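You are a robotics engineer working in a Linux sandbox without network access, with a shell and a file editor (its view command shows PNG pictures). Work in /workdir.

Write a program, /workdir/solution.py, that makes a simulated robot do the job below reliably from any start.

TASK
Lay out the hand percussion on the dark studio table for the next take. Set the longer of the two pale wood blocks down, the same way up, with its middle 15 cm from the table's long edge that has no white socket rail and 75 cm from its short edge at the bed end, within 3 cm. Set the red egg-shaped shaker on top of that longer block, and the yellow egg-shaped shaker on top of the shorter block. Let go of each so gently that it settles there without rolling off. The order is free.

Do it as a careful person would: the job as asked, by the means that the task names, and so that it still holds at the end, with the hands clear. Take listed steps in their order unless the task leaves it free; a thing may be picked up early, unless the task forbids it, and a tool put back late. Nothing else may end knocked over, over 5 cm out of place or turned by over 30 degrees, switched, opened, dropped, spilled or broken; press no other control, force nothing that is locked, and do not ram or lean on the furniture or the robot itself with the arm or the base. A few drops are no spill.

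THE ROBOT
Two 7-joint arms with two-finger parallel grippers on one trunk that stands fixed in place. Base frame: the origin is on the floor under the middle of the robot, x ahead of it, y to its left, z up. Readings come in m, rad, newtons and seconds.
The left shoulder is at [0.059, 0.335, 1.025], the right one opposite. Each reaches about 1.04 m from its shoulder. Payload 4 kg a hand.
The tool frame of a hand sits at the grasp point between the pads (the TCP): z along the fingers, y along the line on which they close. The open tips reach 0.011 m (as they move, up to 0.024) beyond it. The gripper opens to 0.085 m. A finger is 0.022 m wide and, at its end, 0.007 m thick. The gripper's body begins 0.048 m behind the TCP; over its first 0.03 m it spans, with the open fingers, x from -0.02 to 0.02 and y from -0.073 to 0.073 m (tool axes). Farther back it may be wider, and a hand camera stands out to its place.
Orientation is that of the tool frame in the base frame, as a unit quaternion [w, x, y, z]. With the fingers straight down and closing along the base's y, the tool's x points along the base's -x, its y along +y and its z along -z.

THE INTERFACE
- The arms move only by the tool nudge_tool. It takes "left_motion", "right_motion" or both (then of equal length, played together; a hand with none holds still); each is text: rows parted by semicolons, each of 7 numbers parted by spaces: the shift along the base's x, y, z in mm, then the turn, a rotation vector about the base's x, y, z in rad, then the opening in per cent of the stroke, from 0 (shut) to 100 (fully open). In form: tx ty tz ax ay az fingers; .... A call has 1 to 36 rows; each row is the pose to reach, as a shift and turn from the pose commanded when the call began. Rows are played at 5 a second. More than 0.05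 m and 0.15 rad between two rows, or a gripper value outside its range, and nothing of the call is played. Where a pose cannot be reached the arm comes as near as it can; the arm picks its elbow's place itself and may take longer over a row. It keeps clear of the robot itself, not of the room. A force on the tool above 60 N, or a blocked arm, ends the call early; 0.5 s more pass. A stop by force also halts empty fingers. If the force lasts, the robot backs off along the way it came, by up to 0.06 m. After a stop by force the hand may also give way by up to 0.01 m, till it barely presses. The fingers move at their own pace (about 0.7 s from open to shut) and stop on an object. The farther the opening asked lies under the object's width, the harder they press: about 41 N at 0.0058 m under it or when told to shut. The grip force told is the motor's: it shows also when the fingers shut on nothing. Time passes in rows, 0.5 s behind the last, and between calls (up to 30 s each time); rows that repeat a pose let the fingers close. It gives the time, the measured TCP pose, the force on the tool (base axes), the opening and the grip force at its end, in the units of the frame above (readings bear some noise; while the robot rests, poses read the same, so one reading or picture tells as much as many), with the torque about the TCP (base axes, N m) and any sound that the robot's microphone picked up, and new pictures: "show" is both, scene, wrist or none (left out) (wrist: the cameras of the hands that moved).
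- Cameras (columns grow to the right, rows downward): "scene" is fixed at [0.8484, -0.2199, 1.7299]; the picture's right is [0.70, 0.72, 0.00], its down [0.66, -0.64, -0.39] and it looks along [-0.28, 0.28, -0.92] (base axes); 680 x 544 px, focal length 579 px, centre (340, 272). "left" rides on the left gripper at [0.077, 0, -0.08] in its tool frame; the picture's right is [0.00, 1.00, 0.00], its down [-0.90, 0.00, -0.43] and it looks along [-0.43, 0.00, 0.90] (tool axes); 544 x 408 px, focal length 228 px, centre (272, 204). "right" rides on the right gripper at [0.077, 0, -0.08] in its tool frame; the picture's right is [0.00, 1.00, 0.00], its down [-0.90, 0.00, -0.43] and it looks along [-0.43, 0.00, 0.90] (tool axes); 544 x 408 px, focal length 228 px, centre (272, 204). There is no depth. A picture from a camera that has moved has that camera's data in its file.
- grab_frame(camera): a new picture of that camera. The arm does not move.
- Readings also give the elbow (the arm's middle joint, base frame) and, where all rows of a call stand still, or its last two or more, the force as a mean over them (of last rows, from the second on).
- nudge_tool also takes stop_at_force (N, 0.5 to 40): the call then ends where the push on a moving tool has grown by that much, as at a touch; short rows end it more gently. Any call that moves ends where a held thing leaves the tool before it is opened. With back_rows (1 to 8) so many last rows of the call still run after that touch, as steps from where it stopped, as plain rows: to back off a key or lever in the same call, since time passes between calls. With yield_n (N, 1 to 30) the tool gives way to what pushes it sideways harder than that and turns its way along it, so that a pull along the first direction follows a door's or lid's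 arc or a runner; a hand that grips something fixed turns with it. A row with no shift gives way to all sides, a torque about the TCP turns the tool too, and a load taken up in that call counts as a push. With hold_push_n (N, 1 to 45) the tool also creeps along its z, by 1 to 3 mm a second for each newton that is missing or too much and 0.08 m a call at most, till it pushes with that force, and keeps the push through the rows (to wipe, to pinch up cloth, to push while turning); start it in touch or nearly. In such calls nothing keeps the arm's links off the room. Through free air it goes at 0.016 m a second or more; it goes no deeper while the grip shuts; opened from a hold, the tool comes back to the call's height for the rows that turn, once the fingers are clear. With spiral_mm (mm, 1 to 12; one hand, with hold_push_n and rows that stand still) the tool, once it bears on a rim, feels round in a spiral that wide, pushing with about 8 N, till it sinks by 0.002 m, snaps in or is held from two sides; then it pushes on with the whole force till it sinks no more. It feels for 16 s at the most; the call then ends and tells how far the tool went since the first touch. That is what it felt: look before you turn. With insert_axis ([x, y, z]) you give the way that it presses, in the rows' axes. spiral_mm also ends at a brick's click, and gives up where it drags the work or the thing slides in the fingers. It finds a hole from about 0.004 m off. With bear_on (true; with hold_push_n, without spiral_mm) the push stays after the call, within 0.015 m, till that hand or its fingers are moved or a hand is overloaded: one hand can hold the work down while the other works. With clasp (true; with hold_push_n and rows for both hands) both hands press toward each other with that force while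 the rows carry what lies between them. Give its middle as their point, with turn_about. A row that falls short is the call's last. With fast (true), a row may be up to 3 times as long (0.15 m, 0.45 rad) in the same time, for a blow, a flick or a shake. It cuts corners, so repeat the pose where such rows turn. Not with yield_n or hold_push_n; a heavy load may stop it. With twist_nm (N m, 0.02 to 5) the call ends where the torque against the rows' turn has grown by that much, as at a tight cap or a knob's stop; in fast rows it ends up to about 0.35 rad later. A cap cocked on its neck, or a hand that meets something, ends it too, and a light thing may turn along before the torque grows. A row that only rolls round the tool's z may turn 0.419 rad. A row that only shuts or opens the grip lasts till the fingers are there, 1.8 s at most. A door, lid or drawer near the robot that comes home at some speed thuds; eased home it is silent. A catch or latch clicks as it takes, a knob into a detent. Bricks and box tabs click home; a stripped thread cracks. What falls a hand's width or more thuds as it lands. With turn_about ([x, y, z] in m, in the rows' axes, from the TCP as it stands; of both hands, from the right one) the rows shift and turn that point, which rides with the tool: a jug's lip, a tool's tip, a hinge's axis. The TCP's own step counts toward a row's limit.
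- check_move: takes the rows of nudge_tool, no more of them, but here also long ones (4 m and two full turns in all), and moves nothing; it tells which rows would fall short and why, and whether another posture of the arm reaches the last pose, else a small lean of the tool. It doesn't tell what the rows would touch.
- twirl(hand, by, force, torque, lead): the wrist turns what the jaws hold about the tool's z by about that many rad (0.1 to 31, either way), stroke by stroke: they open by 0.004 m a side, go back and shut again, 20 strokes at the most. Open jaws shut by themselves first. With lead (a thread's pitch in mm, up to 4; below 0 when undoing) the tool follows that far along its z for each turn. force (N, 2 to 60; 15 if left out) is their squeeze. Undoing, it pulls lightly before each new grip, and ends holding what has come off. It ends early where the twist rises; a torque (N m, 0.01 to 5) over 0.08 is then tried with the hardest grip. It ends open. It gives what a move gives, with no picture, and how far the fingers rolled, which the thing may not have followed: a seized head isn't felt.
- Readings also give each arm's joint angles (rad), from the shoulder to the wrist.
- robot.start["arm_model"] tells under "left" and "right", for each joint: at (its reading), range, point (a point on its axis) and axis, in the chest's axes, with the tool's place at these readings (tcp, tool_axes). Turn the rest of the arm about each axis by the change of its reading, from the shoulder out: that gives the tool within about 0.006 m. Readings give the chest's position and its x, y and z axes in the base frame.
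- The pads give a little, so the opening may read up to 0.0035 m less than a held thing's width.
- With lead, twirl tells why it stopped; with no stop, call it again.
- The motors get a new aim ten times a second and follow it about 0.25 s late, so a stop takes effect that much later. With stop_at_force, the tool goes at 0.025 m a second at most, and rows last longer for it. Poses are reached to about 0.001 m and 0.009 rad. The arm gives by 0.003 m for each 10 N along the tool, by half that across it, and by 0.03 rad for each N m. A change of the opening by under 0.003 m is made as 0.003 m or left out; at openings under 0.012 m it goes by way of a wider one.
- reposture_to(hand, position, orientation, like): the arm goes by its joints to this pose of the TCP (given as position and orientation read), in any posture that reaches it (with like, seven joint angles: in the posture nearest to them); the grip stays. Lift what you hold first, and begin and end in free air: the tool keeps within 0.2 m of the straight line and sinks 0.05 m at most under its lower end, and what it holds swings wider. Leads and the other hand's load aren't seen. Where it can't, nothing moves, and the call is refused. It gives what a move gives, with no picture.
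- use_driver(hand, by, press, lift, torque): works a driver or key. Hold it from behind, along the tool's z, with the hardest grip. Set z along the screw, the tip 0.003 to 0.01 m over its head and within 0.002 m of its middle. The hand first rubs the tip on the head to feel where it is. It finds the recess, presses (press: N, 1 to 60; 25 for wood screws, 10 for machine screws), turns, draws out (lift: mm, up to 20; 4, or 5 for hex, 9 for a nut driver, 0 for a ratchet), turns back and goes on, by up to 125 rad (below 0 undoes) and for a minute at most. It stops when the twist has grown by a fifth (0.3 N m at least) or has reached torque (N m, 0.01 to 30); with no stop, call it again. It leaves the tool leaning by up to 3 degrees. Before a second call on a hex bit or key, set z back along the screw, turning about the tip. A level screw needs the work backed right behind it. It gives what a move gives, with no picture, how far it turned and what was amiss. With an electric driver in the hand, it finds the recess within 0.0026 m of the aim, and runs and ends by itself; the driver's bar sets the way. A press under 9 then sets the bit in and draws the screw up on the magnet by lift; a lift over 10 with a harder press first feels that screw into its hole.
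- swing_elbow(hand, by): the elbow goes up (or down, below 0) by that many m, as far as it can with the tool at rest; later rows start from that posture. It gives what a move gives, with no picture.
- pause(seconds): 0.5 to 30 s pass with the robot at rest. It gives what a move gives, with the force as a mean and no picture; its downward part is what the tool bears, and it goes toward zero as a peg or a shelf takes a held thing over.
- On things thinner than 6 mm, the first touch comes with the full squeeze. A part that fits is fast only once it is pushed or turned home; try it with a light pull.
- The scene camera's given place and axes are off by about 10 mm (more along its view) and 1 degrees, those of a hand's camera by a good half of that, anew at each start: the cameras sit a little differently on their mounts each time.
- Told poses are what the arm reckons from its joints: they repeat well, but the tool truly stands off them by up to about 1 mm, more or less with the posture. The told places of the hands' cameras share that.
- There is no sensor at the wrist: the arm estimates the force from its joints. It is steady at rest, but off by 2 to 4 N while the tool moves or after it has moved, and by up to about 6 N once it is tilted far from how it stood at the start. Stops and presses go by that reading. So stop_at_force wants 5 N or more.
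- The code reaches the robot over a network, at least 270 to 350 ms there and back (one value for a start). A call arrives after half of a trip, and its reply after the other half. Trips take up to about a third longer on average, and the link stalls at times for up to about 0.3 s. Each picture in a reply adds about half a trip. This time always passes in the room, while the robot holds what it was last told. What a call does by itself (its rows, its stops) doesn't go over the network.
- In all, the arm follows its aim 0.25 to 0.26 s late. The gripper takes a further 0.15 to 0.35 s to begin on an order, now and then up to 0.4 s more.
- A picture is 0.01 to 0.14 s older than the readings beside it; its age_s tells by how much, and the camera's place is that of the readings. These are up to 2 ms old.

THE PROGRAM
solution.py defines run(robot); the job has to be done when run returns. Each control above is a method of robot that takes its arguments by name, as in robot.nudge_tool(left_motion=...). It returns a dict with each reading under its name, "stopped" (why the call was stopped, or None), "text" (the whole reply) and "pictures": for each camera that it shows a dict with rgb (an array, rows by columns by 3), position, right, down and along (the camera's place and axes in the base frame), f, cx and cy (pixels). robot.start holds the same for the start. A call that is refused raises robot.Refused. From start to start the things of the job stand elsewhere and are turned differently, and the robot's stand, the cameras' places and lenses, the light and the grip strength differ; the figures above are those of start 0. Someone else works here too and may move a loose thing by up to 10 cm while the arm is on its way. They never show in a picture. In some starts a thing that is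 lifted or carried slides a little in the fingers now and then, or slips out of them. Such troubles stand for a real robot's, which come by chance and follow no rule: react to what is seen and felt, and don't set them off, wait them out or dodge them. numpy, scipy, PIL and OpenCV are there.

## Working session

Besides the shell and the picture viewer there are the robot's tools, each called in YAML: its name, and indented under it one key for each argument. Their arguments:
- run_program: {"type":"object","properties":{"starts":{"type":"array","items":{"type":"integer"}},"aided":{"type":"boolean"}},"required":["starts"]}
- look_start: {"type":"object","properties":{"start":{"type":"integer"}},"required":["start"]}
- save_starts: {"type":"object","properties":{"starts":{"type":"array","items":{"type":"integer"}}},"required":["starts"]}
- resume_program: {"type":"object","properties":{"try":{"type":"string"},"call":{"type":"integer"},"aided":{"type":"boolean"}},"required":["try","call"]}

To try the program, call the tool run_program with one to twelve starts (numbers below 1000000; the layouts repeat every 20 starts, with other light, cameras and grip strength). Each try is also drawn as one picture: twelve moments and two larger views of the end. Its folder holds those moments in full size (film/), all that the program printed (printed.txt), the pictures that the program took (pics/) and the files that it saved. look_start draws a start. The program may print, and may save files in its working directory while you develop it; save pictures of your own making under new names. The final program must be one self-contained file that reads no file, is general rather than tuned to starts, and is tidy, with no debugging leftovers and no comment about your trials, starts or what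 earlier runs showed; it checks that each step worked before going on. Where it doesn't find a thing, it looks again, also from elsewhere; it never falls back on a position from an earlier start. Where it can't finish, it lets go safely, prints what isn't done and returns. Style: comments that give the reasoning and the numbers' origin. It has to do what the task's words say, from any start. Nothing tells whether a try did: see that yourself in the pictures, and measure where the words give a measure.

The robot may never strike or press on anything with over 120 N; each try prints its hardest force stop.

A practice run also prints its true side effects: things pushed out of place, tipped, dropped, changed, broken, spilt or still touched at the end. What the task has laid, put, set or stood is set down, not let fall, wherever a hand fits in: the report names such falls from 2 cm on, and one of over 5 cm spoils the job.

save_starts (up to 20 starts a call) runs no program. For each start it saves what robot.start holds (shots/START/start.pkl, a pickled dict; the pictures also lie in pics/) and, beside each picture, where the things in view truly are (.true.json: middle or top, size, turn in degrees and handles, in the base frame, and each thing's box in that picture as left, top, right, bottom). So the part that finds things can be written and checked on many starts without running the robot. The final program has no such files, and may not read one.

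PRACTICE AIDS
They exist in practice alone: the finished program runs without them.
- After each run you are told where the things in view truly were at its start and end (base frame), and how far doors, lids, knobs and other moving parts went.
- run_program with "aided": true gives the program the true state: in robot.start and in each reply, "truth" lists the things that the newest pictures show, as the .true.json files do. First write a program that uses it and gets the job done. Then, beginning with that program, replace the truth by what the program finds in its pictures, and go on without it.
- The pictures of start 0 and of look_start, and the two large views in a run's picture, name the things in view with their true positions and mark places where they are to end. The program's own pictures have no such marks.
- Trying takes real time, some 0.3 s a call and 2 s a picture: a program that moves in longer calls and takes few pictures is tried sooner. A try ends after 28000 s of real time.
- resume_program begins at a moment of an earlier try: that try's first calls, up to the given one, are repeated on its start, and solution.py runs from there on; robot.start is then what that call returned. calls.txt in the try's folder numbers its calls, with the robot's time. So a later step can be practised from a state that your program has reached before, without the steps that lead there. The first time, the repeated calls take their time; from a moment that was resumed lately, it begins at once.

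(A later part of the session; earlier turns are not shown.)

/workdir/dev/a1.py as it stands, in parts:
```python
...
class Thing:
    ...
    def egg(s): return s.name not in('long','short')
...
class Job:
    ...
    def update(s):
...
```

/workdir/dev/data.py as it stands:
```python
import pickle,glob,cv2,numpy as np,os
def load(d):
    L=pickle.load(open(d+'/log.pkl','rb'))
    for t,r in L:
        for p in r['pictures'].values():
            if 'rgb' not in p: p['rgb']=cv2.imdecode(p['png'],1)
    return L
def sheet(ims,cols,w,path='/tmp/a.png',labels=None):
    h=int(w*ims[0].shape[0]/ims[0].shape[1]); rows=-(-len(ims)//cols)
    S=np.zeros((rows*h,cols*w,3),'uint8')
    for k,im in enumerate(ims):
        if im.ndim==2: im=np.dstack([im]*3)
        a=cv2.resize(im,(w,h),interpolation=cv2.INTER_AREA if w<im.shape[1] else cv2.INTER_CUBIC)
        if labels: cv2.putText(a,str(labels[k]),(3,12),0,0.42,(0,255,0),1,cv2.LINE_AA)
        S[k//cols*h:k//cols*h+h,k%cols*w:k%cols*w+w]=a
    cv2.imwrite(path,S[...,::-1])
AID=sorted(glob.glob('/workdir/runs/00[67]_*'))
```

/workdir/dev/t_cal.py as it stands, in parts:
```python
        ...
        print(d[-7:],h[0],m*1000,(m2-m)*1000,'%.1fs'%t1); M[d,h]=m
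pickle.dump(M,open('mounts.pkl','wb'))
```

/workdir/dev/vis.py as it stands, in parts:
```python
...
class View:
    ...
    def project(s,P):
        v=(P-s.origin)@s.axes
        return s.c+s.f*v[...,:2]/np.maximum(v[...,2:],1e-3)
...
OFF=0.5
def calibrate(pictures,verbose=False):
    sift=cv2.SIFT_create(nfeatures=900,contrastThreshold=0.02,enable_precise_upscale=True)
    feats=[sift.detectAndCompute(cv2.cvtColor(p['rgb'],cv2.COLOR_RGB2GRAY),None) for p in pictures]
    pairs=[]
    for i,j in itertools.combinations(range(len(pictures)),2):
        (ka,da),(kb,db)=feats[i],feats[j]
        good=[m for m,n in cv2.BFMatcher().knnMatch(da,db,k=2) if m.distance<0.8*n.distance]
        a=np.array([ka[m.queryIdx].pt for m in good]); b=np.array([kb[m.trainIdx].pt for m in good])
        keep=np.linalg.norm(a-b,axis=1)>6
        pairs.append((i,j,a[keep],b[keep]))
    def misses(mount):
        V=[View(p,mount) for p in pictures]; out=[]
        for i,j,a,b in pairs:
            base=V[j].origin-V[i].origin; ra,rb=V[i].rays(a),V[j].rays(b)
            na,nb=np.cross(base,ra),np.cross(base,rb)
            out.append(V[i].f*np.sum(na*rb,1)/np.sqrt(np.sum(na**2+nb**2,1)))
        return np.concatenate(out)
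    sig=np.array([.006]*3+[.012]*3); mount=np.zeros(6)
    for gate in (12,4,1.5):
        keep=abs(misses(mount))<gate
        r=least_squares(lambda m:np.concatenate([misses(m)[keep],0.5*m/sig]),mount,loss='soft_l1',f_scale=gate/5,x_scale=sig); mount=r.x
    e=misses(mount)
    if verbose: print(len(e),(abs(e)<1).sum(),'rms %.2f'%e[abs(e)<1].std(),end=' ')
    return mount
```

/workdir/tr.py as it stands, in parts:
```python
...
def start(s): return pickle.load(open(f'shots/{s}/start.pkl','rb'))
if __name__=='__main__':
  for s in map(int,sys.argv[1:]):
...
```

```bash
cd /workdir/dev; cat >> vis.py <<'E'

EGGP=[0.021,0.0255,0.0295,0.028]
def egg_mesh(R,z0,up,dn):
    zz=[];rr=[]
    for a in np.linspace(-math.asin(min(1,z0/dn)),math.pi/2,15):
        zz.append(z0+(up if a>0 else dn)*math.sin(a)); rr.append(R*math.cos(a))
    t=np.linspace(0,2*math.pi,28,endpoint=False)
    return np.array([(r*math.cos(a),r*math.sin(a),z-0.0275) for r,z in zip(rr,zz) for a in t])
EGG=egg_mesh(*EGGP)
CORN=np.array([(x,y,z) for z in(.5,-.5) for x,y in((.5,.5),(-.5,.5),(-.5,-.5),(.5,-.5))])
@dataclass(frozen=True)
class Thing:
    name:str; centre:np.ndarray; yaw:float=0.; lean:float=0.
    @property
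    def is_egg(s): return s.name not in('long','short')
    @property
    def size(s): return np.array({'long':(.16,.06,.043),'short':(.125,.06,.043)}.get(s.name,(.042,.042,.055)))
    @property
    def axes(s): return Rotation.from_euler('ZY',[s.yaw,s.lean]).as_matrix()
    def world(s,P): return s.centre+P@s.axes.T
    @property
    def mesh(s): return EGG if s.is_egg else CORN*s.size
    def outline(s,view):
        px=view.project(s.world(s.mesh)); hull=cv2.convexHull(px.astype('f'),returnPoints=False)[:,0]
        edges={tuple(sorted(e)):px[hull].mean(0) for e in zip(hull,np.roll(hull,1))}
        if s.is_egg: parts=np.array([.5])
        else:
            edges.update({tuple(sorted((i,(i+1)%4))):px[:4].mean(0) for i in range(4)})
        P=[];N=[]
        for (i,j),mid in edges.items():
            if not s.is_egg:
                k=round(np.linalg.norm(s.mesh[i]-s.mesh[j])/0.005); parts=np.arange(1,k)/k
            n=(px[j]-px[i])[::-1]*[1,-1]; n=n/np.linalg.norm(n)*np.sign(n@(px[i]-mid))
            P.append(s.mesh[i]+parts[:,None]*(s.mesh[j]-s.mesh[i])); N.append(np.tile(n,(len(parts),1)))
        return np.vstack(P),np.vstack(N)
def sample(im,px): return cv2.remap(im,px[...,0].astype('f'),px[...,1].astype('f'),cv2.INTER_LINEAR,borderMode=cv2.BORDER_REPLICATE)
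def channel(rgb,name):
    r,g,b=cv2.split(cv2.GaussianBlur(rgb.astype('f'),(0,0),0.7))
    return {'red':r-(g+b)/2,'yellow':(r+g)/2-b,'blue':b-r}.get(name,(r+g)/2*1.0-0.5*b+0.5*(g-r))
def edges(thing,view,ch,reach):
    P,N=thing.outline(view); px=view.project(thing.world(P))
    h,w=ch.shape; ok=(px>reach).all(1)&(px<np.array([w,h])-1-reach).all(1)
    P,N,px=P[ok],N[ok],px[ok]
    if not len(P): return P,N,px,np.zeros(0)
    t=np.arange(-reach-1,reach+1.01,0.25)
    prof=sample(ch,px[:,None]+t[:,None]*N[:,None]); g=prof[:,:-8]-prof[:,8:]; t=t[4:-4]
    k=np.argmax(g*np.exp(-0.5*(t/reach)**2),1); i=np.arange(len(k))
    for _ in range(4):
        k=np.where(g[i,np.minimum(k+1,len(t)-1)]>g[i,k],np.minimum(k+1,len(t)-1),np.where(g[i,np.maximum(k-1,0)]>g[i,k],np.maximum(k-1,0),k))
    return P,N,px+t[k,None]*N,g[i,k]
E
cat > ref.py <<'E'
from data import *; from vis import *; import vis,time
np.set_printoptions(precision=1,suppress=True,linewidth=200)
def things(r):
    return [Thing(t['id'],np.array(t['centre'])+[0,0,0.0003],math.radians(t['yaw'])) for t in r['truth'] if 'id' in t and t['tilt']<2]
def refcal(L,h,m0,tags=('survey','calib','hover','near','away','corner','final','at')):
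    m=np.zeros(8); m[:6]=m0
    R=[(t,r) for t,r in L if h in r['pictures'] and t.split()[0] in tags]
    for reach in(14,7,3,2):
        obs=[]
        for t,r in R:
            v=View(r['pictures'][h],m[:6])
            for th in things(r):
                if not th.is_egg and reach>10: continue
                P,N,q,s=edges(th,v,channel(v.rgb,th.name),reach); k=s>12
                if k.sum()>10: obs.append((r['pictures'][h],th.world(P[k]),N[k],q[k],th.is_egg))
        def res(m): return np.concatenate([np.sum((View(p,m[:6]).project(X)-q)*N,1)+m[6+e] for p,X,N,q,e in obs])
        m=least_squares(res,m,loss='cauchy',f_scale=reach/4,x_scale=[.005]*6+[1,1]).x
    e=res(m); return m,np.median(abs(e))
if __name__=='__main__':
    M0=pickle.load(open('mounts.pkl','rb')); M={}
    for d in AID:
        L=load(d)
        for h in('left','right'):
            m,e=refcal(L,h,np.zeros(6)); M[d,h]=m[:6]
            print(d[-7:],h[0],m[:6]*1000,m[6:],'%.2f'%e,'sift err',(M0[d,h]-m[:6])*1000)
    pickle.dump(M,open('ref.pkl','wb'))
E
time python3 ref.py
```

```text
_start1 l [ 2.1 -1.4 14.  -0.5 -3.8 -1.2] [-0.2 -0.3] 0.27 sift err [ 0.3  2.6  0.4  5.3 -0.4  5.3]
_start1 r [  1.5   0.2  -7.1  -0.5  10.2 -10.1] [-0.1 -0.2] 0.44 sift err [ 0.8 -1.4  5.   1.4 -5.4  1.5]
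_start2 l [ 0.1  3.3  4.6  8.7 10.   0.2] [-0.5 -0.4] 0.41 sift err [-3.9 -5.3 -2.5 -9.2  8.4 -3.1]
_start2 r [ 0.2 -2.4 12.4  2.3  4.2 -5.5] [-0.4 -0.4] 0.40 sift err [ 2.6 -1.7 -7.5 -1.8 -4.3 -2.8]
_start3 l [-0.1 -0.3 10.8  0.3  6.6 -6.5] [-0.7 -0.5] 0.47 sift err [ 0.6  0.5  0.4 -1.8 -0.2 -3.3]
_start3 r [ 4.   2.5  2.5 -5.6 13.7 -1.1] [ 0.1 -0.2] 0.45 sift err [ 0.2 -2.2  2.5 -2.8 -0.9  3. ]
start10 l [-1.2 -1.5  2.7 -2.7 -0.7  6.1] [-0.7 -0.3] 0.33 sift err [-3.8  2.3 -0.3  1.6  4.3 -2.4]
start10 r [-3.5 -1.8 -5.5 17.2  1.9  5.6] [-0.1 -0.4] 0.36 sift err [ 1.4  2.4  1.   1.3 -1.8 -0.5]
start13 l [ 0.1 -3.8 -2.4 -5.3 -4.8 -7.3] [-0.6 -0.4] 0.49 sift err [ 1.   0.9  0.8  1.9  0.5 -0.2]
start13 r [ -1.3  -3.   -6.7   3.9 -14.6 -10. ] [-0.3 -0.4] 0.47 sift err [ 5.4  3.9  2.3  5.3 -8.6  1.1]
start14 l [-3.  -4.  -4.1 -2.3 -1.9 -9.3] [-0.3 -0.3] 0.33 sift err [ 1.7  2.3  1.3  5.  -3.3  4.3]
start14 r [  1.5  -4.7   9.4 -11.5  -1.8   8.8] [-0.6 -0.4] 0.54 sift err [ 1.9  0.2 -1.8  4.  -3.4 -3.2]
start15 l [-1.2  5.8 -2.   8.4 16.9 -3. ] [-0.2 -0.3] 0.37 sift err [ 0.8 -1.6  3.4 -3.2 -0.6 -2. ]
start15 r [ -0.5  -4.6   3.2  -0.  -11.8   6.7] [-0.3 -0.5] 0.51 sift err [-3.9  0.6  3.8 -0.1  1.3 -5.4]
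start17 l [ 4.8  3.2  9.3 -2.2 -1.1 -1.6] [-0.3 -0.4] 0.40 sift err [-3.3 -3.3 -4.  -3.6  5.8 -6.2]
start17 r [ 2.5 -0.4  0.8 -4.3  1.8  2.2] [-0.4 -0.3] 0.48 sift err [-1.9 -2.6 -5.3 -1.9  3.2  1.8]
start18 l [  0.2   1.3  -7.6  -6.8   7.9 -10.5] [-0.3 -0.3] 0.35 sift err [-5.3 -1.8  6.9 -1.2  8.6 -8.5]
start18 r [-6.1 -4.4  2.2 -2.6  1.5  1.1] [-0.3 -0.4] 0.46 sift err [ 6.2  2.1 -3.5  1.3 -3.2  4.6]
_start4 l [ -0.2   7.1  -1.5   5.2  -4.1 -14.6] [-0.5 -0.4] 0.27 sift err [ -2.8  -6.4   0.4 -12.4   9.6 -12.3]
_start4 r [ 7.1 -2.8  3.9  6.9  2.5  0.1] [-0.3 -0.3] 0.45 sift err [-3.   2.4 -0.4  3.2  5.1 -0.1]
_start5 l [ 2.1 -1.7 -4.8  4.9  1.3 -6.4] [-0.5 -0.3] 0.40 sift err [-2.  -0.8  2.1 -2.1  3.4 -4.8]
_start5 r [-4.3 -1.4 -0.5  3.6 -0.1  8.3] [-0.4 -0.4] 0.38 sift err [ 2.   1.  -0.  -0.4 -3.6  1.2]
_start6 l [-0.   1.9  2.1  2.7  2.7 -0.2] [-0.  -0.2] 0.30 sift err [-0.5 -1.9 -0.7 -3.   2.8 -1.2]
_start6 r [-3.6  2.6 -7.6 -3.3  1.8  2.8] [-0.  -0.4] 0.53 sift err [ 0.9 -1.9  1.8 -2.  -4.5  0.4]
_start7 l [ 3.5  1.9 -4.4 -0.7  0.1  8.2] [-0.4 -0.4] 0.37 sift err [-0.2  0.4  1.3 -0.2  0.1 -0.8]
_start7 r [-1.1  8.8 -7.   6.2  8.2  0.7] [-0.1 -0.3] 0.44 sift err [-1.2 -0.4  3.4 -1.3 -3.5  1.2]
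_start8 l [-0.4  1.8  9.7 -5.4 -8.7  0.8] [-0.2 -0.4] 0.33 sift err [-2.9 -1.9 -2.6 -1.9  5.6 -3.2]
_start8 r [ 0.7 -6.4  5.5 -3.6  9.8 -1.1] [-0.5 -0.4] 0.49 sift err [-0.4  2.  -1.9  1.8  1.  -3.7]
_start9 l [-2.   2.4  3.8 -2.9 -6.5 -5.2] [-0.3 -0.3] 0.36 sift err [-1.3 -0.9 -1.3 -0.9  2.5 -1.1]
_start9 r [ 1.3 -6.7  3.5  3.5 -2.7  0.4] [-0.1 -0.3] 0.40 sift err [ 1.3  5.2 -2.7  5.3 -3.1 -6.3]
real	0m48.008s
user	0m49.784s
sys	0m1.000s
```

```bash
cd /workdir/dev; cat > t_col.py <<'E'
from data import *; from vis import *; from ref import things
np.set_printoptions(precision=2,suppress=True,linewidth=200)
M=pickle.load(open('ref.pkl','rb')); S={}
crops=[]
for d in AID:
    L=load(d)
    for t,r in L:
        for h in('left','right'):
            if h not in r['pictures']: continue
            v=View(r['pictures'][h],M[d,h]); hsv=cv2.cvtColor(v.rgb.astype('f')/255,cv2.COLOR_RGB2HSV); hsv[...,0]=(hsv[...,0]+60)%360-60
            for th in things(r):
                px=v.project(th.world(th.mesh*.85 if th.is_egg else th.mesh[:4]*[.9,.9,1]))
                if px.min()<0 or px[:,0].max()>543 or px[:,1].max()>(235 if not (px[:,0].min()>215 and px[:,0].max()<330) else 330): continue
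                m=np.zeros((408,544),'uint8'); cv2.fillConvexPoly(m,cv2.convexHull(px.astype('i')),1)
                a=hsv[m>0]; q=np.percentile(a,[15,50,85],axis=0); S.setdefault(th.name,[]).append(q)
                c=px.mean(0).astype(int); R=int(np.ptp(px,axis=0).max()*.9)
                crops.append((th.name,q[1],cv2.getRectSubPix(v.rgb,(2*R,2*R),(float(c[0]),float(c[1])))))
for n,a in S.items():
    a=np.array(a); print(n,len(a))
    for k,c in enumerate('HSV'): print('  ',c,'p15:',np.percentile(a[:,0,k],[0,2,50]),'med:',np.percentile(a[:,1,k],[0,2,50,98,100]),'p85:',np.percentile(a[:,2,k],[50,98,100]))
ims=[]
for n in('yellow','red','long','short'):
    C=[c for c in crops if c[0]==n]
    for k in range(3):
        C.sort(key=lambda c:c[1][k]); ims+=[C[i][2] for i in(0,8,-8,-1)]
sheet(ims,12,130)
E
python3 t_col.py
```

```text
yellow 183
   H p15: [42.16 42.35 47.54] med: [43.82 44.32 54.36 60.   61.68] p85: [55.92 61.17 63.05]
   S p15: [0.31 0.34 0.55] med: [0.48 0.56 0.8  0.88 0.88] p85: [0.87 0.91 0.92]
   V p15: [0.35 0.38 0.75] med: [0.62 0.65 0.89 1.   1.  ] p85: [0.95 1.   1.  ]
short 76
   H p15: [ 0.  0. 45.] med: [ 0.    0.   48.85 63.64 72.5 ] p85: [ 54.7   99.23 120.  ]
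   S p15: [0.  0.  0.1] med: [0.   0.   0.14 0.43 0.46] p85: [0.16 0.84 0.85]
   V p15: [0.57 0.68 0.95] med: [0.84 0.85 0.98 1.   1.  ] p85: [0.99 1.   1.  ]
blue 87
   H p15: [197.76 205.95 213.1 ] med: [207.14 211.52 215.78 220.62 220.77] p85: [217.95 222.18 222.35]
   S p15: [0.45 0.5  0.6 ] med: [0.61 0.64 0.7  0.74 0.75] p85: [0.76 0.8  0.81]
   V p15: [0.25 0.27 0.71] med: [0.36 0.39 0.82 0.99 1.  ] p85: [0.87 1.   1.  ]
long 117
   H p15: [ 2.54  4.96 45.6 ] med: [35.36 35.81 48.86 70.06 74.4 ] p85: [51.72 79.01 82.11]
   S p15: [0.   0.05 0.16] med: [0.05 0.08 0.21 0.33 0.4 ] p85: [0.28 0.83 0.84]
   V p15: [0.56 0.62 0.89] med: [0.81 0.83 0.92 1.   1.  ] p85: [0.94 1.   1.  ]
red 206
   H p15: [1.33 1.43 2.38] med: [2.4  2.54 3.16 4.54 5.38] p85: [4.16 6.12 6.7 ]
   S p15: [0.55 0.58 0.68] med: [0.74 0.75 0.8  0.84 0.85] p85: [0.86 0.9  0.91]
   V p15: [0.27 0.31 0.61] med: [0.45 0.53 0.78 0.98 1.  ] p85: [0.88 1.   1.  ]
```

View /tmp/a.png

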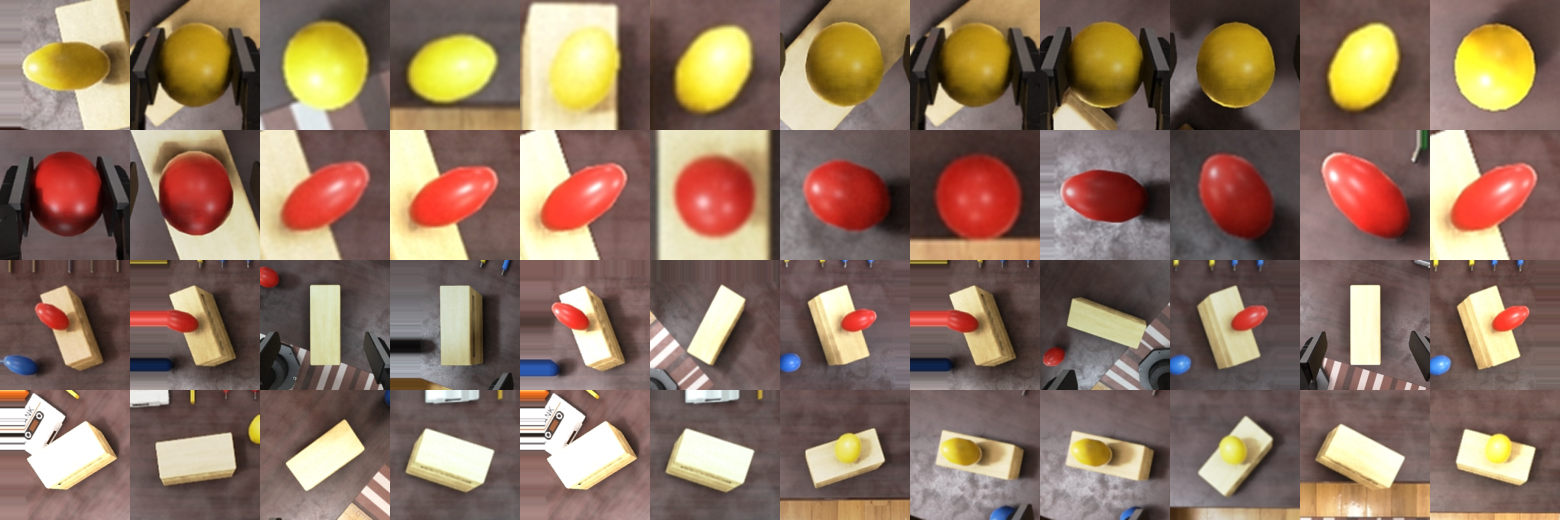

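```bash
cd /workdir/dev; cat > part_model.py <<'E'
# ---------------------------------------------------------------- the things and the hand

# Outer sizes in m: length, width, height.
SIZES = {"long block": (0.160, 0.060, 0.043), "short block": (0.125, 0.060, 0.043)}
EGG_SIZE = (0.042, 0.042, 0.055)
EGG_WAIST = 0.0255          # height of an egg's widest ring over its small flat foot
LYING = math.radians(96)    # lean of an egg that rests on its side, tip a little down
BLOCKS = tuple(SIZES)
EGGS = ("red egg", "yellow egg", "blue egg")
SIDES = ("left", "right")
UP = np.array([0.0, 0.0, 1.0])


def wrap(angle, period=2 * math.pi):
    return (angle + period / 2) % period - period / 2


def egg_mesh():
    """Points on an egg about its middle: two half ellipsoids that meet at the waist."""
    radius, height = EGG_SIZE[0] / 2, EGG_SIZE[2]
    lower = 1.1 * EGG_WAIST     # the foot cuts the last tenth off the lower half
    points = []
    for a in np.linspace(-math.asin(EGG_WAIST / lower), math.pi / 2, 15):
        z = EGG_WAIST + (height - EGG_WAIST if a > 0 else lower) * math.sin(a) - height / 2
        points += [(radius * math.cos(a) * math.cos(b), radius * math.cos(a) * math.sin(b), z)
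                   for b in np.arange(28) * math.tau / 28]
    return np.array(points)


EGG_MESH = egg_mesh()
# Corners of a unit box; the first four go round its top.
BOX_MESH = np.array([(x, y, z) for z in (0.5, -0.5)
                     for x, y in ((0.5, 0.5), (-0.5, 0.5), (-0.5, -0.5), (0.5, -0.5))])


@dataclass(frozen=True, eq=False)
class Thing:
    """A block or an egg. Yaw is the way of a block's length, or of a lying egg's tip."""
    name: str
    centre: np.ndarray
    yaw: float = 0.0
    lean: float = 0.0

    @property
    def is_egg(self):
        return self.name in EGGS

    @property
    def is_round(self):
        return self.is_egg and not self.lean

    @property
    def size(self):
        return np.array(SIZES.get(self.name, EGG_SIZE))

    @property
    def mesh(self):
        return EGG_MESH if self.is_egg else BOX_MESH * self.size

    @property
    def axes(self):
        return Rotation.from_euler("ZY", [self.yaw, self.lean]).as_matrix()

    @property
    def half_height(self):
        # A lying egg rests on a slightly flattened side, 2 mm inside its radius.
        return EGG_SIZE[0] / 2 - 0.002 if self.lean else self.size[2] / 2

    @property
    def foot(self):
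        return self.centre[2] - self.half_height

    @property
    def top(self):
        return self.centre[2] + self.half_height

    def world(self, points):
        return self.centre + points @ self.axes.T

    def resting(self, level, place=None):
        """The same thing with its foot on that level, and over that place if one is given."""
        x, y = (self.centre if place is None else place)[:2]
        return replace(self, centre=np.array([x, y, level + self.half_height]))

    def distance(self, points):
        """Distance to the column under the thing's top: what a hand from above must miss."""
        d = (points - self.centre) @ Rotation.from_euler("Z", self.yaw).as_matrix()
        d = np.concatenate([abs(d[..., :2]), d[..., 2:]], -1)
        # An egg counts as a ball of its radius drawn out along its axis.
        rounding = EGG_SIZE[0] / 2 if self.is_egg else 0.0
        d = d - ((self.size[::-1] if self.lean else self.size) / 2 - rounding)
        return np.linalg.norm(np.maximum(d, 0), axis=-1) + np.minimum(d.max(-1), 0) - rounding


def hand_boxes(opening):
    """The hand as boxes (low corner, high corner) in the tool frame, fingers first.

    Fingers and palm follow the robot's description: the tips reach 24 mm past the TCP when
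    shut and 11 mm when open. The rest is the outline of the hand with a little to spare.
    """
    half, tip = opening / 2, 0.024 - 0.013 * (opening / 0.085) ** 2
    pad = ((-0.011, half, tip - 0.038), (0.011, half + 0.013, tip))
    link = ((-0.020, half, -0.090), (0.020, min(half + 0.035, 0.073), tip - 0.036))

    def mirrored(lo, hi):
        return (lo[0], -hi[1], lo[2]), (hi[0], -lo[1], hi[2])

    return np.array([pad, mirrored(*pad), link, mirrored(*link),
                     ((-0.020, -0.04, -0.090), (0.020, 0.04, -0.048)),     # palm
                     ((-0.040, -0.04, -0.200), (0.040, 0.04, -0.090)),     # wrist
                     ((-0.058, -0.02, -0.125), (-0.030, 0.02, -0.075)),    # box under the wrist
                     ((0.040, -0.02, -0.130), (0.110, 0.02, -0.075))])     # camera


def box_points(lo, hi):
    """Points on a box's faces, 10 mm apart at most: a quarter of the smallest thing's width."""
    lines = [np.linspace(a, b, math.ceil((b - a) / 0.01) + 1) for a, b in zip(lo, hi)]
    points = np.stack(np.meshgrid(*lines), -1).reshape(-1, 3)
    return points[(np.isclose(points, lo) | np.isclose(points, hi)).any(1)]


E
cat > part_vision.py <<'E'
# ---------------------------------------------------------------- seeing

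class View:
    """A hand camera's picture, with the camera's told pose corrected by its mount's error.

    The mount is a shift (m) and a rotation vector (rad) in the camera's own axes; None
    stands for a camera that has not been calibrated yet.
    """

    def __init__(self, shot, mount=None):
        self.shot = shot
        self.calibrated = mount is not None
        mount = mount if self.calibrated else np.zeros(6)
        picture = shot.picture
        told = np.column_stack([picture[k] for k in ("right", "down", "along")])
        self.origin = picture["position"] + told @ mount[:3]
        self.axes = told @ Rotation.from_rotvec(mount[3:]).as_matrix()
        self.f = picture["f"]
        self.middle = np.array([picture["cx"], picture["cy"]]) - 0.5    # counts pixel centres

    def project(self, points):
        v = (points - self.origin) @ self.axes
        return self.middle + self.f * v[..., :2] / np.maximum(v[..., 2:], 0.01)

    def scale(self, point):
        """Pixels to the metre at that point."""
        return self.f / max((point - self.origin) @ self.axes[:, 2], 0.05)

    @cached_property
    def clear(self):
        """1 where the picture shows the room, 0 on its rim and where the hand is in the way."""
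        mask = np.zeros(self.shot.rgb.shape[:2], np.uint8)
        mask[3:-3, 3:-3] = 1
        hand = np.zeros_like(mask)
        for lo, hi in hand_boxes(self.shot.opening)[:5]:
            corners = (lo + hi) / 2 + BOX_MESH * (hi - lo)
            pixels = self.project(self.shot.position + corners @ self.shot.axes.T)
            cv2.fillConvexPoly(hand, cv2.convexHull(pixels.astype(np.int32)), 1)
        # An uncorrected mount, some 6 mm off, shifts fingers 0.08 m away by about 20 px.
        margin = 3 if self.calibrated else 20
        return mask * (1 - cv2.dilate(hand, np.ones((2 * margin + 1,) * 2, np.uint8)))

    def shows(self, pixels, name=None):
        """Whether these pixels are unhidden; a block may also lie behind an egg."""
        seen = sample(self.clear, pixels, cv2.INTER_NEAREST) > 0
        if name in BLOCKS:
            seen &= sample(self.shot.eggs, pixels, cv2.INTER_NEAREST) == 0
        return seen


class Shot:
    """A picture, the pose of the hand that took it, and the colour maps made from it."""

    def __init__(self, side, picture, position, axes, opening):
        self.side, self.picture = side, picture
        self.position, self.axes, self.opening = position, axes, opening
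        self.rgb = cv2.GaussianBlur(picture["rgb"].astype(np.float32), (0, 0), 0.7)

    @cached_property
    def contrast(self):
        """For each thing, a map on which it is brighter than the table and the floor."""
        r, g, b = cv2.split(self.rgb)
        return {"red egg": r - np.maximum(g, b), "yellow egg": np.minimum(r, g) - b,
                "blue egg": b - r, **dict.fromkeys(BLOCKS, g - 0.2 * b)}

    @cached_property
    def coloured(self):
        """For each thing, where the picture has its colour; hues in degrees.

        The bands leave room for a camera's colour cast. The eggs are far more saturated than
        wood, table or bed. A block is yellowish even in shade, or burnt out to white.
        """
        hue, sat, val = cv2.split(cv2.cvtColor(self.rgb / 255, cv2.COLOR_RGB2HSV))
        wood = (abs(hue - 55) < 35) & (sat < 0.7) & (val > 0.2) | (val > 0.93) & (sat < 0.2)
        maps = {"red egg": (abs(wrap(hue - 3, 360)) < 13) & (sat > 0.55),
                "yellow egg": (abs(hue - 54) < 17) & (sat > 0.42),
                "blue egg": (abs(hue - 215) < 22) & (sat > 0.45),
                **dict.fromkeys(BLOCKS, wood)}
        return {name: m.astype(np.uint8) for name, m in maps.items()}

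    @cached_property
    def eggs(self):
        """Where an egg may hide a block: strong egg colours, widened by the blur of a rim."""
        strong = self.rgb.min(2) < 0.3 * self.rgb.max(2)
        mask = np.max([self.coloured[name] for name in EGGS], 0) * strong
        mask = cv2.morphologyEx(mask, cv2.MORPH_OPEN, np.ones((7, 7), np.uint8))
        return cv2.dilate(mask, np.ones((7, 7), np.uint8))


def sample(image, pixels, how=cv2.INTER_LINEAR):
    """The image at these pixels, 0 outside it."""
    grid = np.clip(np.atleast_2d(pixels), -9, 9999).astype(np.float32)
    values = cv2.remap(image, grid.reshape(len(grid), -1, 2), None, how)
    return values.reshape(pixels.shape[:-1] + image.shape[2:])


def outline(thing, view):
    """The edges that the thing would show: its silhouette and a block's top.

    Gives points in the thing's frame, their outward normals in the picture and the edge that
    each belongs to: 0 to 3 round a block's top (odd ones are its ends), else -1.
    """
    mesh = thing.mesh
    pixels = view.project(thing.world(mesh))
    hull = cv2.convexHull(pixels.astype(np.float32), returnPoints=False)[:, 0]
    edges = {frozenset(e): (-1, pixels[hull].mean(0)) for e in zip(hull, np.roll(hull, 1))}
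    if not thing.is_egg:
        edges.update({frozenset((i, (i + 1) % 4)): (i, pixels[:4].mean(0)) for i in range(4)})
    points, normals, labels = [], [], []
    for (i, j), (label, inside) in edges.items():
        count = 2 if thing.is_egg else round(np.linalg.norm(mesh[j] - mesh[i]) / 0.005)
        normal = (pixels[j] - pixels[i])[::-1] * [1, -1]
        normal *= np.sign(normal @ (pixels[i] - inside)) / (np.linalg.norm(normal) + 1e-9)
        points += [mesh[i] + (mesh[j] - mesh[i]) * k / count for k in range(1, count)]
        normals += [normal] * (count - 1)
        labels += [label] * (count - 1)
    return np.array(points), np.array(normals), np.array(labels)


@dataclass(eq=False)
class Sighting:
    """A thing's outline matched to the edges of one picture."""
    thing: Thing
    view: View
    points: np.ndarray      # the unhidden part of the outline, in the thing's frame
    normals: np.ndarray
    labels: np.ndarray
    found: np.ndarray       # pixel of the edge found for each point
    sharp: np.ndarray       # whether that is a real edge
    share: float            # how much of the outline is unhidden

    def misses(self, thing=None, view=None):
        """Pixels by which the outline lies outside the edges found."""
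        pixels = (view or self.view).project((thing or self.thing).world(self.points))
        return np.sum((pixels - self.found) * self.normals, 1)

    @cached_property
    def hits(self):
        """Outline points with an edge within the blur (1 px) and the model's error (0.7 mm)."""
        return self.sharp & (abs(self.misses()) < 1 + 0.0007 * self.view.scale(self.thing.centre))

    @cached_property
    def quality(self):
        """Share of the outline that is borne out, times the share of the face in its colour."""
        thing, view = self.thing, self.view
        if self.share < 0.4:
            return 0.0
        if thing.is_egg:
            face, edges = np.vstack([self.points * k for k in (0.4, 0.6, 0.8)]), self.hits.mean()
        else:
            face = box_points(*(thing.size * [(-0.45, -0.4, 0.5), (0.45, 0.4, 0.5)]))
            # Each side counts alike, so that a wrong length shows in its missing end.
            sides = [self.hits[self.labels == k].mean() for k in range(4) if self.shows_side(k)]
            edges = (np.mean(sides) + min(sides)) / 2 if len(sides) >= 3 else 0.0
        pixels = view.project(thing.world(face))
        colour = sample(view.shot.coloured[thing.name], pixels, cv2.INTER_NEAREST)
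        seen = view.shows(pixels, thing.name)
        return edges * colour[seen].mean() if seen.any() else 0.0

    def shows_side(self, label):
        return np.sum(self.labels == label) >= 3

    @property
    def whole(self):
        """Whether enough of it shows to know it without having seen it before."""
        return self.share > 0.7 if self.thing.is_egg else all(map(self.shows_side, range(4)))


def match(thing, view, reach):
    """Looks across the outline, reach (m) to either side, for the steepest fall in contrast."""
    points, normals, labels = outline(thing, view)
    pixels = view.project(thing.world(points))
    seen = view.shows(pixels, thing.name)
    reach = max(reach * view.scale(thing.centre), 2.0)
    steps = np.arange(-reach - 1, reach + 1.01, 0.25)
    lines = pixels[:, None] + steps[:, None] * normals[:, None]
    profile = sample(view.shot.contrast[thing.name], lines)
    fall = (profile[:, :-8] - profile[:, 8:]) * view.shows(lines[:, 4:-4], thing.name)
    best = np.argmax(fall * np.exp(-0.5 * (steps[4:-4] / reach) ** 2), 1)
    rows = np.arange(len(best))
    # 10 levels over 2 px is several times the grain; a fall at the line's end is no edge.
    sharp = (fall[rows, best] > 10) & (best > 0) & (best < fall.shape[1] - 1)
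    found = lines[rows, best + 4]
    return Sighting(thing, view, points[seen], normals[seen], labels[seen], found[seen],
                    sharp[seen], seen.mean())


def fit(thing, view, free_height, reaches=(0.008, 0.004, 0.002)):
    """Shifts and turns the thing onto the picture's edges, searching ever more narrowly."""
    free = np.array([True, True, free_height, not thing.is_round])
    units = np.array([0.001, 0.001, 0.001, 0.02])     # 0.02 rad moves an end by about 1 mm

    def moved(x):
        step = np.zeros(4)
        step[free] = x * units[free]
        return replace(thing, centre=thing.centre + step[:3], yaw=thing.yaw + step[3])

    for reach in reaches:
        sighting = match(thing, view, reach)
        if sighting.sharp.sum() < 8:
            return sighting
        # The slight pull toward the start holds what a partly hidden outline leaves open.
        result = least_squares(
            lambda x: np.append(sighting.misses(moved(x))[sighting.sharp], 0.05 * x),
            np.zeros(free.sum()), loss="cauchy", f_scale=reach * view.scale(thing.centre) / 3,
            max_nfev=8)
        thing = moved(result.x)
    return match(thing, view, reaches[-1])


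def candidates(name, view, level, count=4):
    """Likely poses of a thing on that level, from a top view of the picture's contrast map.

    The best are where the thing's footprint is bright against a 12 mm band around it.
    """
    cell, half = 0.004, 150     # 1.2 m across, about all that a hand camera sees of the table
    thing = Thing(name, np.zeros(3)).resting(level)
    axis = np.arange(-half, half + 1) * cell
    x, y = np.meshgrid(view.origin[0] + axis, view.origin[1] + axis)
    height = thing.centre[2] if thing.is_egg else thing.top
    pixels = view.project(np.dstack([x, y, np.full_like(x, height)]))
    seen = view.shows(pixels, name).astype(np.float32)
    plan = sample(view.shot.contrast[name], pixels) * seen
    tint = sample(view.shot.coloured[name], pixels, cv2.INTER_NEAREST) * seen
    near = axis[abs(axis) <= thing.size[0] / 2 + 0.024]
    patch = np.dstack([*np.meshgrid(near, near), np.zeros((len(near),) * 2)])
    yaws = [0.0] if thing.is_egg else np.radians(np.arange(0, 180, 7.5))

    def mean_over(image, region):
        return cv2.filter2D(image, -1, (region / region.sum()).astype(np.float32))

    scores = []
    for yaw in yaws:
        gap = replace(thing, yaw=yaw).distance(patch)
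        inside, band = gap < -0.002, (gap > 0.002) & (gap < 0.014)
        share = mean_over(seen, inside)
        step = (mean_over(plan, inside) / (share + 0.01)
                - mean_over(plan, band) / (mean_over(seen, band) + 0.01))
        scores.append(step * mean_over(tint, inside) * (share > 0.6))
    score, best_yaw = np.max(scores, 0), np.argmax(scores, 0)
    for _ in range(count):
        i = np.unravel_index(score.argmax(), score.shape)
        if score[i] < 8:
            return
        yield replace(thing.resting(level, (x[i], y[i])), yaw=yaws[best_yaw[i]])
        score[np.hypot(x - x[i], y - y[i]) < 0.03] = 0


def search(name, view, level, slack):
    """The best whole sighting of a thing whose foot is within slack of that level, or None."""
    good = []
    for guess in candidates(name, view, level):
        sighting = fit(guess, view, free_height=True)
        if sighting.quality > GOOD and sighting.whole and abs(sighting.thing.foot - level) < slack:
            good.append(sighting)
    return max(good, key=lambda s: s.quality, default=None)


GOOD = 0.65
E
cat > head.py <<'E'
import math
from dataclasses import dataclass, replace
from functools import cached_property

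import cv2
import numpy as np
from scipy.optimize import least_squares
from scipy.spatial.transform import Rotation

E
cat > common.py <<'E'
from data import *
import sys,types,time
exec(open('/workdir/dev/head.py').read()+open('/workdir/dev/part_model.py').read()+open('/workdir/dev/part_vision.py').read())
np.set_printoptions(precision=1,suppress=True,linewidth=200)
NM={'long':'long block','short':'short block','red':'red egg','yellow':'yellow egg','blue':'blue egg'}
def truths(r): return {NM.get(t['id'],t['id']):Thing(NM.get(t['id'],t['id']),np.array(t['centre'])+[0,0,.0003],math.radians(t['yaw']),LYING if t['tilt']>60 else 0) for t in r['truth'] if 'id' in t}
def shot(r,h):
    q=r[h+'_orientation']
    return Shot(h,r['pictures'][h],np.array(r[h+'_position']),Rotation.from_quat([*q[1:],q[0]]).as_matrix(),r[h+'_opening'])
def draw(view,things,crop=None,clear=True):
    im=cv2.resize(view.shot.picture['rgb'],None,fx=2,fy=2,interpolation=cv2.INTER_CUBIC)
    if clear: cv2.drawContours(im,[c*2 for c in cv2.findContours(view.clear,cv2.RETR_LIST,cv2.CHAIN_APPROX_NONE)[0]],-1,(0,255,255),1)
    for s in things:
        px=view.project(s.thing.world(s.points))
        for p,k in zip(px,s.hits): cv2.circle(im,(int(p[0]*2+1),int(p[1]*2+1)),2,(0,255,0) if k else (255,0,255),-1)
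    return im
E
cat > t_det.py <<'E'
from common import *
M=pickle.load(open('ref.pkl','rb')); rec=[]; bad=[];lab=[]; t0=time.time();n=0
for d in AID[int(sys.argv[1])::2]:
    L=load(d); known={}
    for k,(t,r) in enumerate(L):
        known.update(truths(r))
        if t.split()[0] not in('survey','calib','hover','near','away','final','corner'): continue
        for h in SIDES:
            if h not in r['pictures']: continue
            v=View(shot(r,h),M[d,h])
            for name,th in known.items():
                s0=match(th,v,0.002); vis=s0.share>0.4 and s0.whole and (th.is_egg or s0.share>.6)
                s=search(name,v,th.foot,0.03); n+=1
                e=None if s is None else (s.thing.centre-th.centre)*1000
                rec.append((d,k,t,h,name,vis,s and s.quality,e))
                if (s is None and vis) or (s and np.linalg.norm(e[:2])>25):
                    f=s or fit(th,v,True); print(d[-7:],k,t,h,name,'MISS' if s is None else 'FALSE','q %.2f'%f.quality,'share %.2f'%f.share,(f.thing.centre-th.centre)*1000)
                    bad.append(draw(v,[f]));lab.append(f'{d[-7:]} {k} {name}')
print(n,(time.time()-t0)/n)
pickle.dump((rec,bad,lab),open(f'/tmp/det{sys.argv[1]}.pkl','wb'))
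E
export OMP_NUM_THREADS=1 OPENBLAS_NUM_THREADS=1; python3 t_det.py 0 > /tmp/d0.txt 2>&1 & python3 t_det.py 1 > /tmp/d1.txt 2>&1; wait; cat /tmp/d0.txt /tmp/d1.txt | cut -c1-110 | head -70; wc -l /tmp/d?.txt
```

```text
_start1 3 calib right long block MISS q 0.44 share 0.98 [-0.2  0.4  0.5]
_start3 0 survey left short block FALSE q 1.00 share 1.00 [-256.1 -149.2   15.6]
_start3 2 calib left short block MISS q 0.35 share 1.00 [ 3.6  0.5 -5. ]
_start3 3 calib left short block MISS q 0.35 share 1.00 [ 2.6  3.4 -5.2]
_start3 5 corner left short block MISS q 0.25 share 0.86 [ 6.5 -6.5 -6.2]
_start3 34 final left long block MISS q 0.38 share 0.94 [ 2.5 -4.8 -4.3]
_start3 34 final left short block MISS q 0.42 share 0.84 [ 4.5  0.7 -6.2]
start13 0 survey left long block MISS q 1.00 share 0.81 [ 0.3 -1.3 -2.4]
start13 3 calib left short block MISS q 0.53 share 1.00 [ 1.5  1.9 -3.2]
start13 31 final left short block MISS q 0.60 share 0.95 [ 2.3  1.3 -3.6]
start13 31 final right short block FALSE q 0.76 share 1.00 [-199.7 -673.    22.3]
start15 33 final right red egg FALSE q 0.97 share 1.00 [ 17.9  30.9 -25.4]
start15 33 final right short block FALSE q 0.89 share 1.00 [ -80.7 -686.5   15.5]
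start18 0 survey left short block MISS q 0.43 share 1.00 [ 1.2 -0.2 -2. ]
start18 0 survey right short block FALSE q 0.94 share 1.00 [-182.9 -492.8   15.9]
start18 0 survey right blue egg FALSE q 1.00 share 0.73 [  7.9  24.5 -24.3]
start18 2 calib left short block MISS q 0.48 share 1.00 [ 1.  -0.  -1.6]
start18 25 away long right short block MISS q 1.00 share 0.83 [-0.1  4.3 -4.1]
start18 34 final left red egg FALSE q 0.92 share 0.82 [ 13.4 -22.3 -20.4]
start18 34 final left short block MISS q 0.41 share 1.00 [ 1.3  0.  -2.2]
start18 34 final right short block FALSE q 1.00 share 1.00 [-183.  -493.9   16.4]
_start5 0 survey right long block MISS q 0.50 share 1.00 [ 1.2 -0.6 -2.9]
_start5 25 away long right short block MISS q 1.00 share 0.98 [ 0.   2.  -2.7]
_start5 33 away red right short block MISS q 0.93 share 1.00 [ 0.4  2.  -2.8]
_start5 34 final left short block MISS q 0.75 share 1.00 [ 0.4  0.1 -2. ]
_start5 34 final right short block FALSE q 1.00 share 1.00 [-230.3 -454.5   19.8]
_start7 0 survey left short block MISS q 0.60 share 1.00 [ 0.8  0.4 -3.3]
_start7 2 calib right long block MISS q 0.86 share 0.89 [ 1.6  0.2 -1.4]
_start7 31 final left short block MISS q 0.55 share 1.00 [ 1.1  0.2 -2.9]
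975 0.4079120768033541
_start2 0 survey left short block MISS q 0.58 share 1.00 [ 0.8  0.3 -4.3]
_start2 5 corner left long block FALSE q 0.70 share 1.00 [-80.1 565.4 -22.2]
_start2 34 final left short block MISS q 0.48 share 1.00 [ 1.   0.6 -5. ]
start10 31 final left short block MISS q 0.80 share 0.96 [ 3.1  2.5 -5.5]
start10 31 final right short block FALSE q 0.77 share 1.00 [-222.2 -730.8   20.1]
start14 0 survey right long block MISS q 0.44 share 1.00 [ 0.4  0.3 -1.3]
start14 1 calib left short block MISS q 0.56 share 1.00 [ 0.4 -0.9 -3. ]
start14 2 calib left short block MISS q 0.43 share 1.00 [ 0.3 -0.3 -2.1]
start14 22 away long right short block MISS q 1.00 share 0.91 [-2.4  3.1 -4.1]
start14 31 final left short block MISS q 0.35 share 1.00 [ 0.7 -0.7 -2.8]
start17 22 away long right short block MISS q 1.00 share 1.00 [-0.4  1.9 -2.8]
830 0.40516014903424735
  30 /tmp/d0.txt
  12 /tmp/d1.txt
  42 total
```

```bash
cd /workdir/dev; python3 -c "
from data import *
rec,bad,lab=pickle.load(open('/tmp/det0.pkl','rb'))
I=[0,1,2,4,7,8,10,12,14,22,23,27]
sheet([bad[i] for i in I],3,544,labels=[lab[i] for i in I])
import collections
rec+=pickle.load(open('/tmp/det1.pkl','rb'))[0]
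for n in ('long block','short block','red egg','yellow egg','blue egg'):
  for tag in('survey','hover','near','away'):
    E=np.array([r[7] for r in rec if r[4]==n and r[2].startswith(tag) and (tag=='survey' or n.split()[0] in r[2]) and r[7] is not None and np.linalg.norm(r[7])<30]);Q=[r[6] for r in rec if r[4]==n and r[2].startswith(tag) and (tag=='survey' or n.split()[0] in r[2]) and r[7] is not None]
    if len(E): print(n,tag,len(E),E.mean(0).round(1),E.std(0).round(1),np.round(min(Q),2))
"
```

```text
long block survey 13 [ 0.6 -0.1 -1. ] [0.6 0.9 1.7] 0.94
long block hover 25 [ 0.1  0.  -0.7] [0.4 0.3 0.7] 0.98
long block near 10 [-0.1  0.1 -1.2] [0.4 0.4 0.5] 0.7
long block away 15 [-0.  -0.  -0.5] [0.3 0.3 1.1] 1.0
short block survey 11 [ 1.   0.2 -2.1] [1.  0.7 2.2] 0.92
red egg survey 15 [ 2.2  0.1 -3.6] [2.9 4.7 3.8] 0.91
red egg hover 15 [-0.3 -0.  -2.1] [0.2 0.2 1.4] 0.91
red egg near 15 [-0.1 -0.1 -0.9] [0.2 0.3 1. ] 0.94
red egg away 15 [ -1.8  -0.4 -11.1] [0.6 0.4 2.3] 0.88
yellow egg survey 16 [ 1.9  0.3 -4.3] [1.8 5.1 4.3] 0.77
yellow egg hover 15 [-0.4 -0.  -2.7] [0.2 0.2 1.2] 0.8
yellow egg near 15 [-0.4 -0.1 -1.6] [0.3 0.2 0.7] 0.88
yellow egg away 15 [-1.2  0.1 -7.9] [0.4 0.5 1.5] 0.74
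blue egg survey 16 [ 2.2 -2.9 -8.3] [0.9 4.4 2.3] 0.84
```

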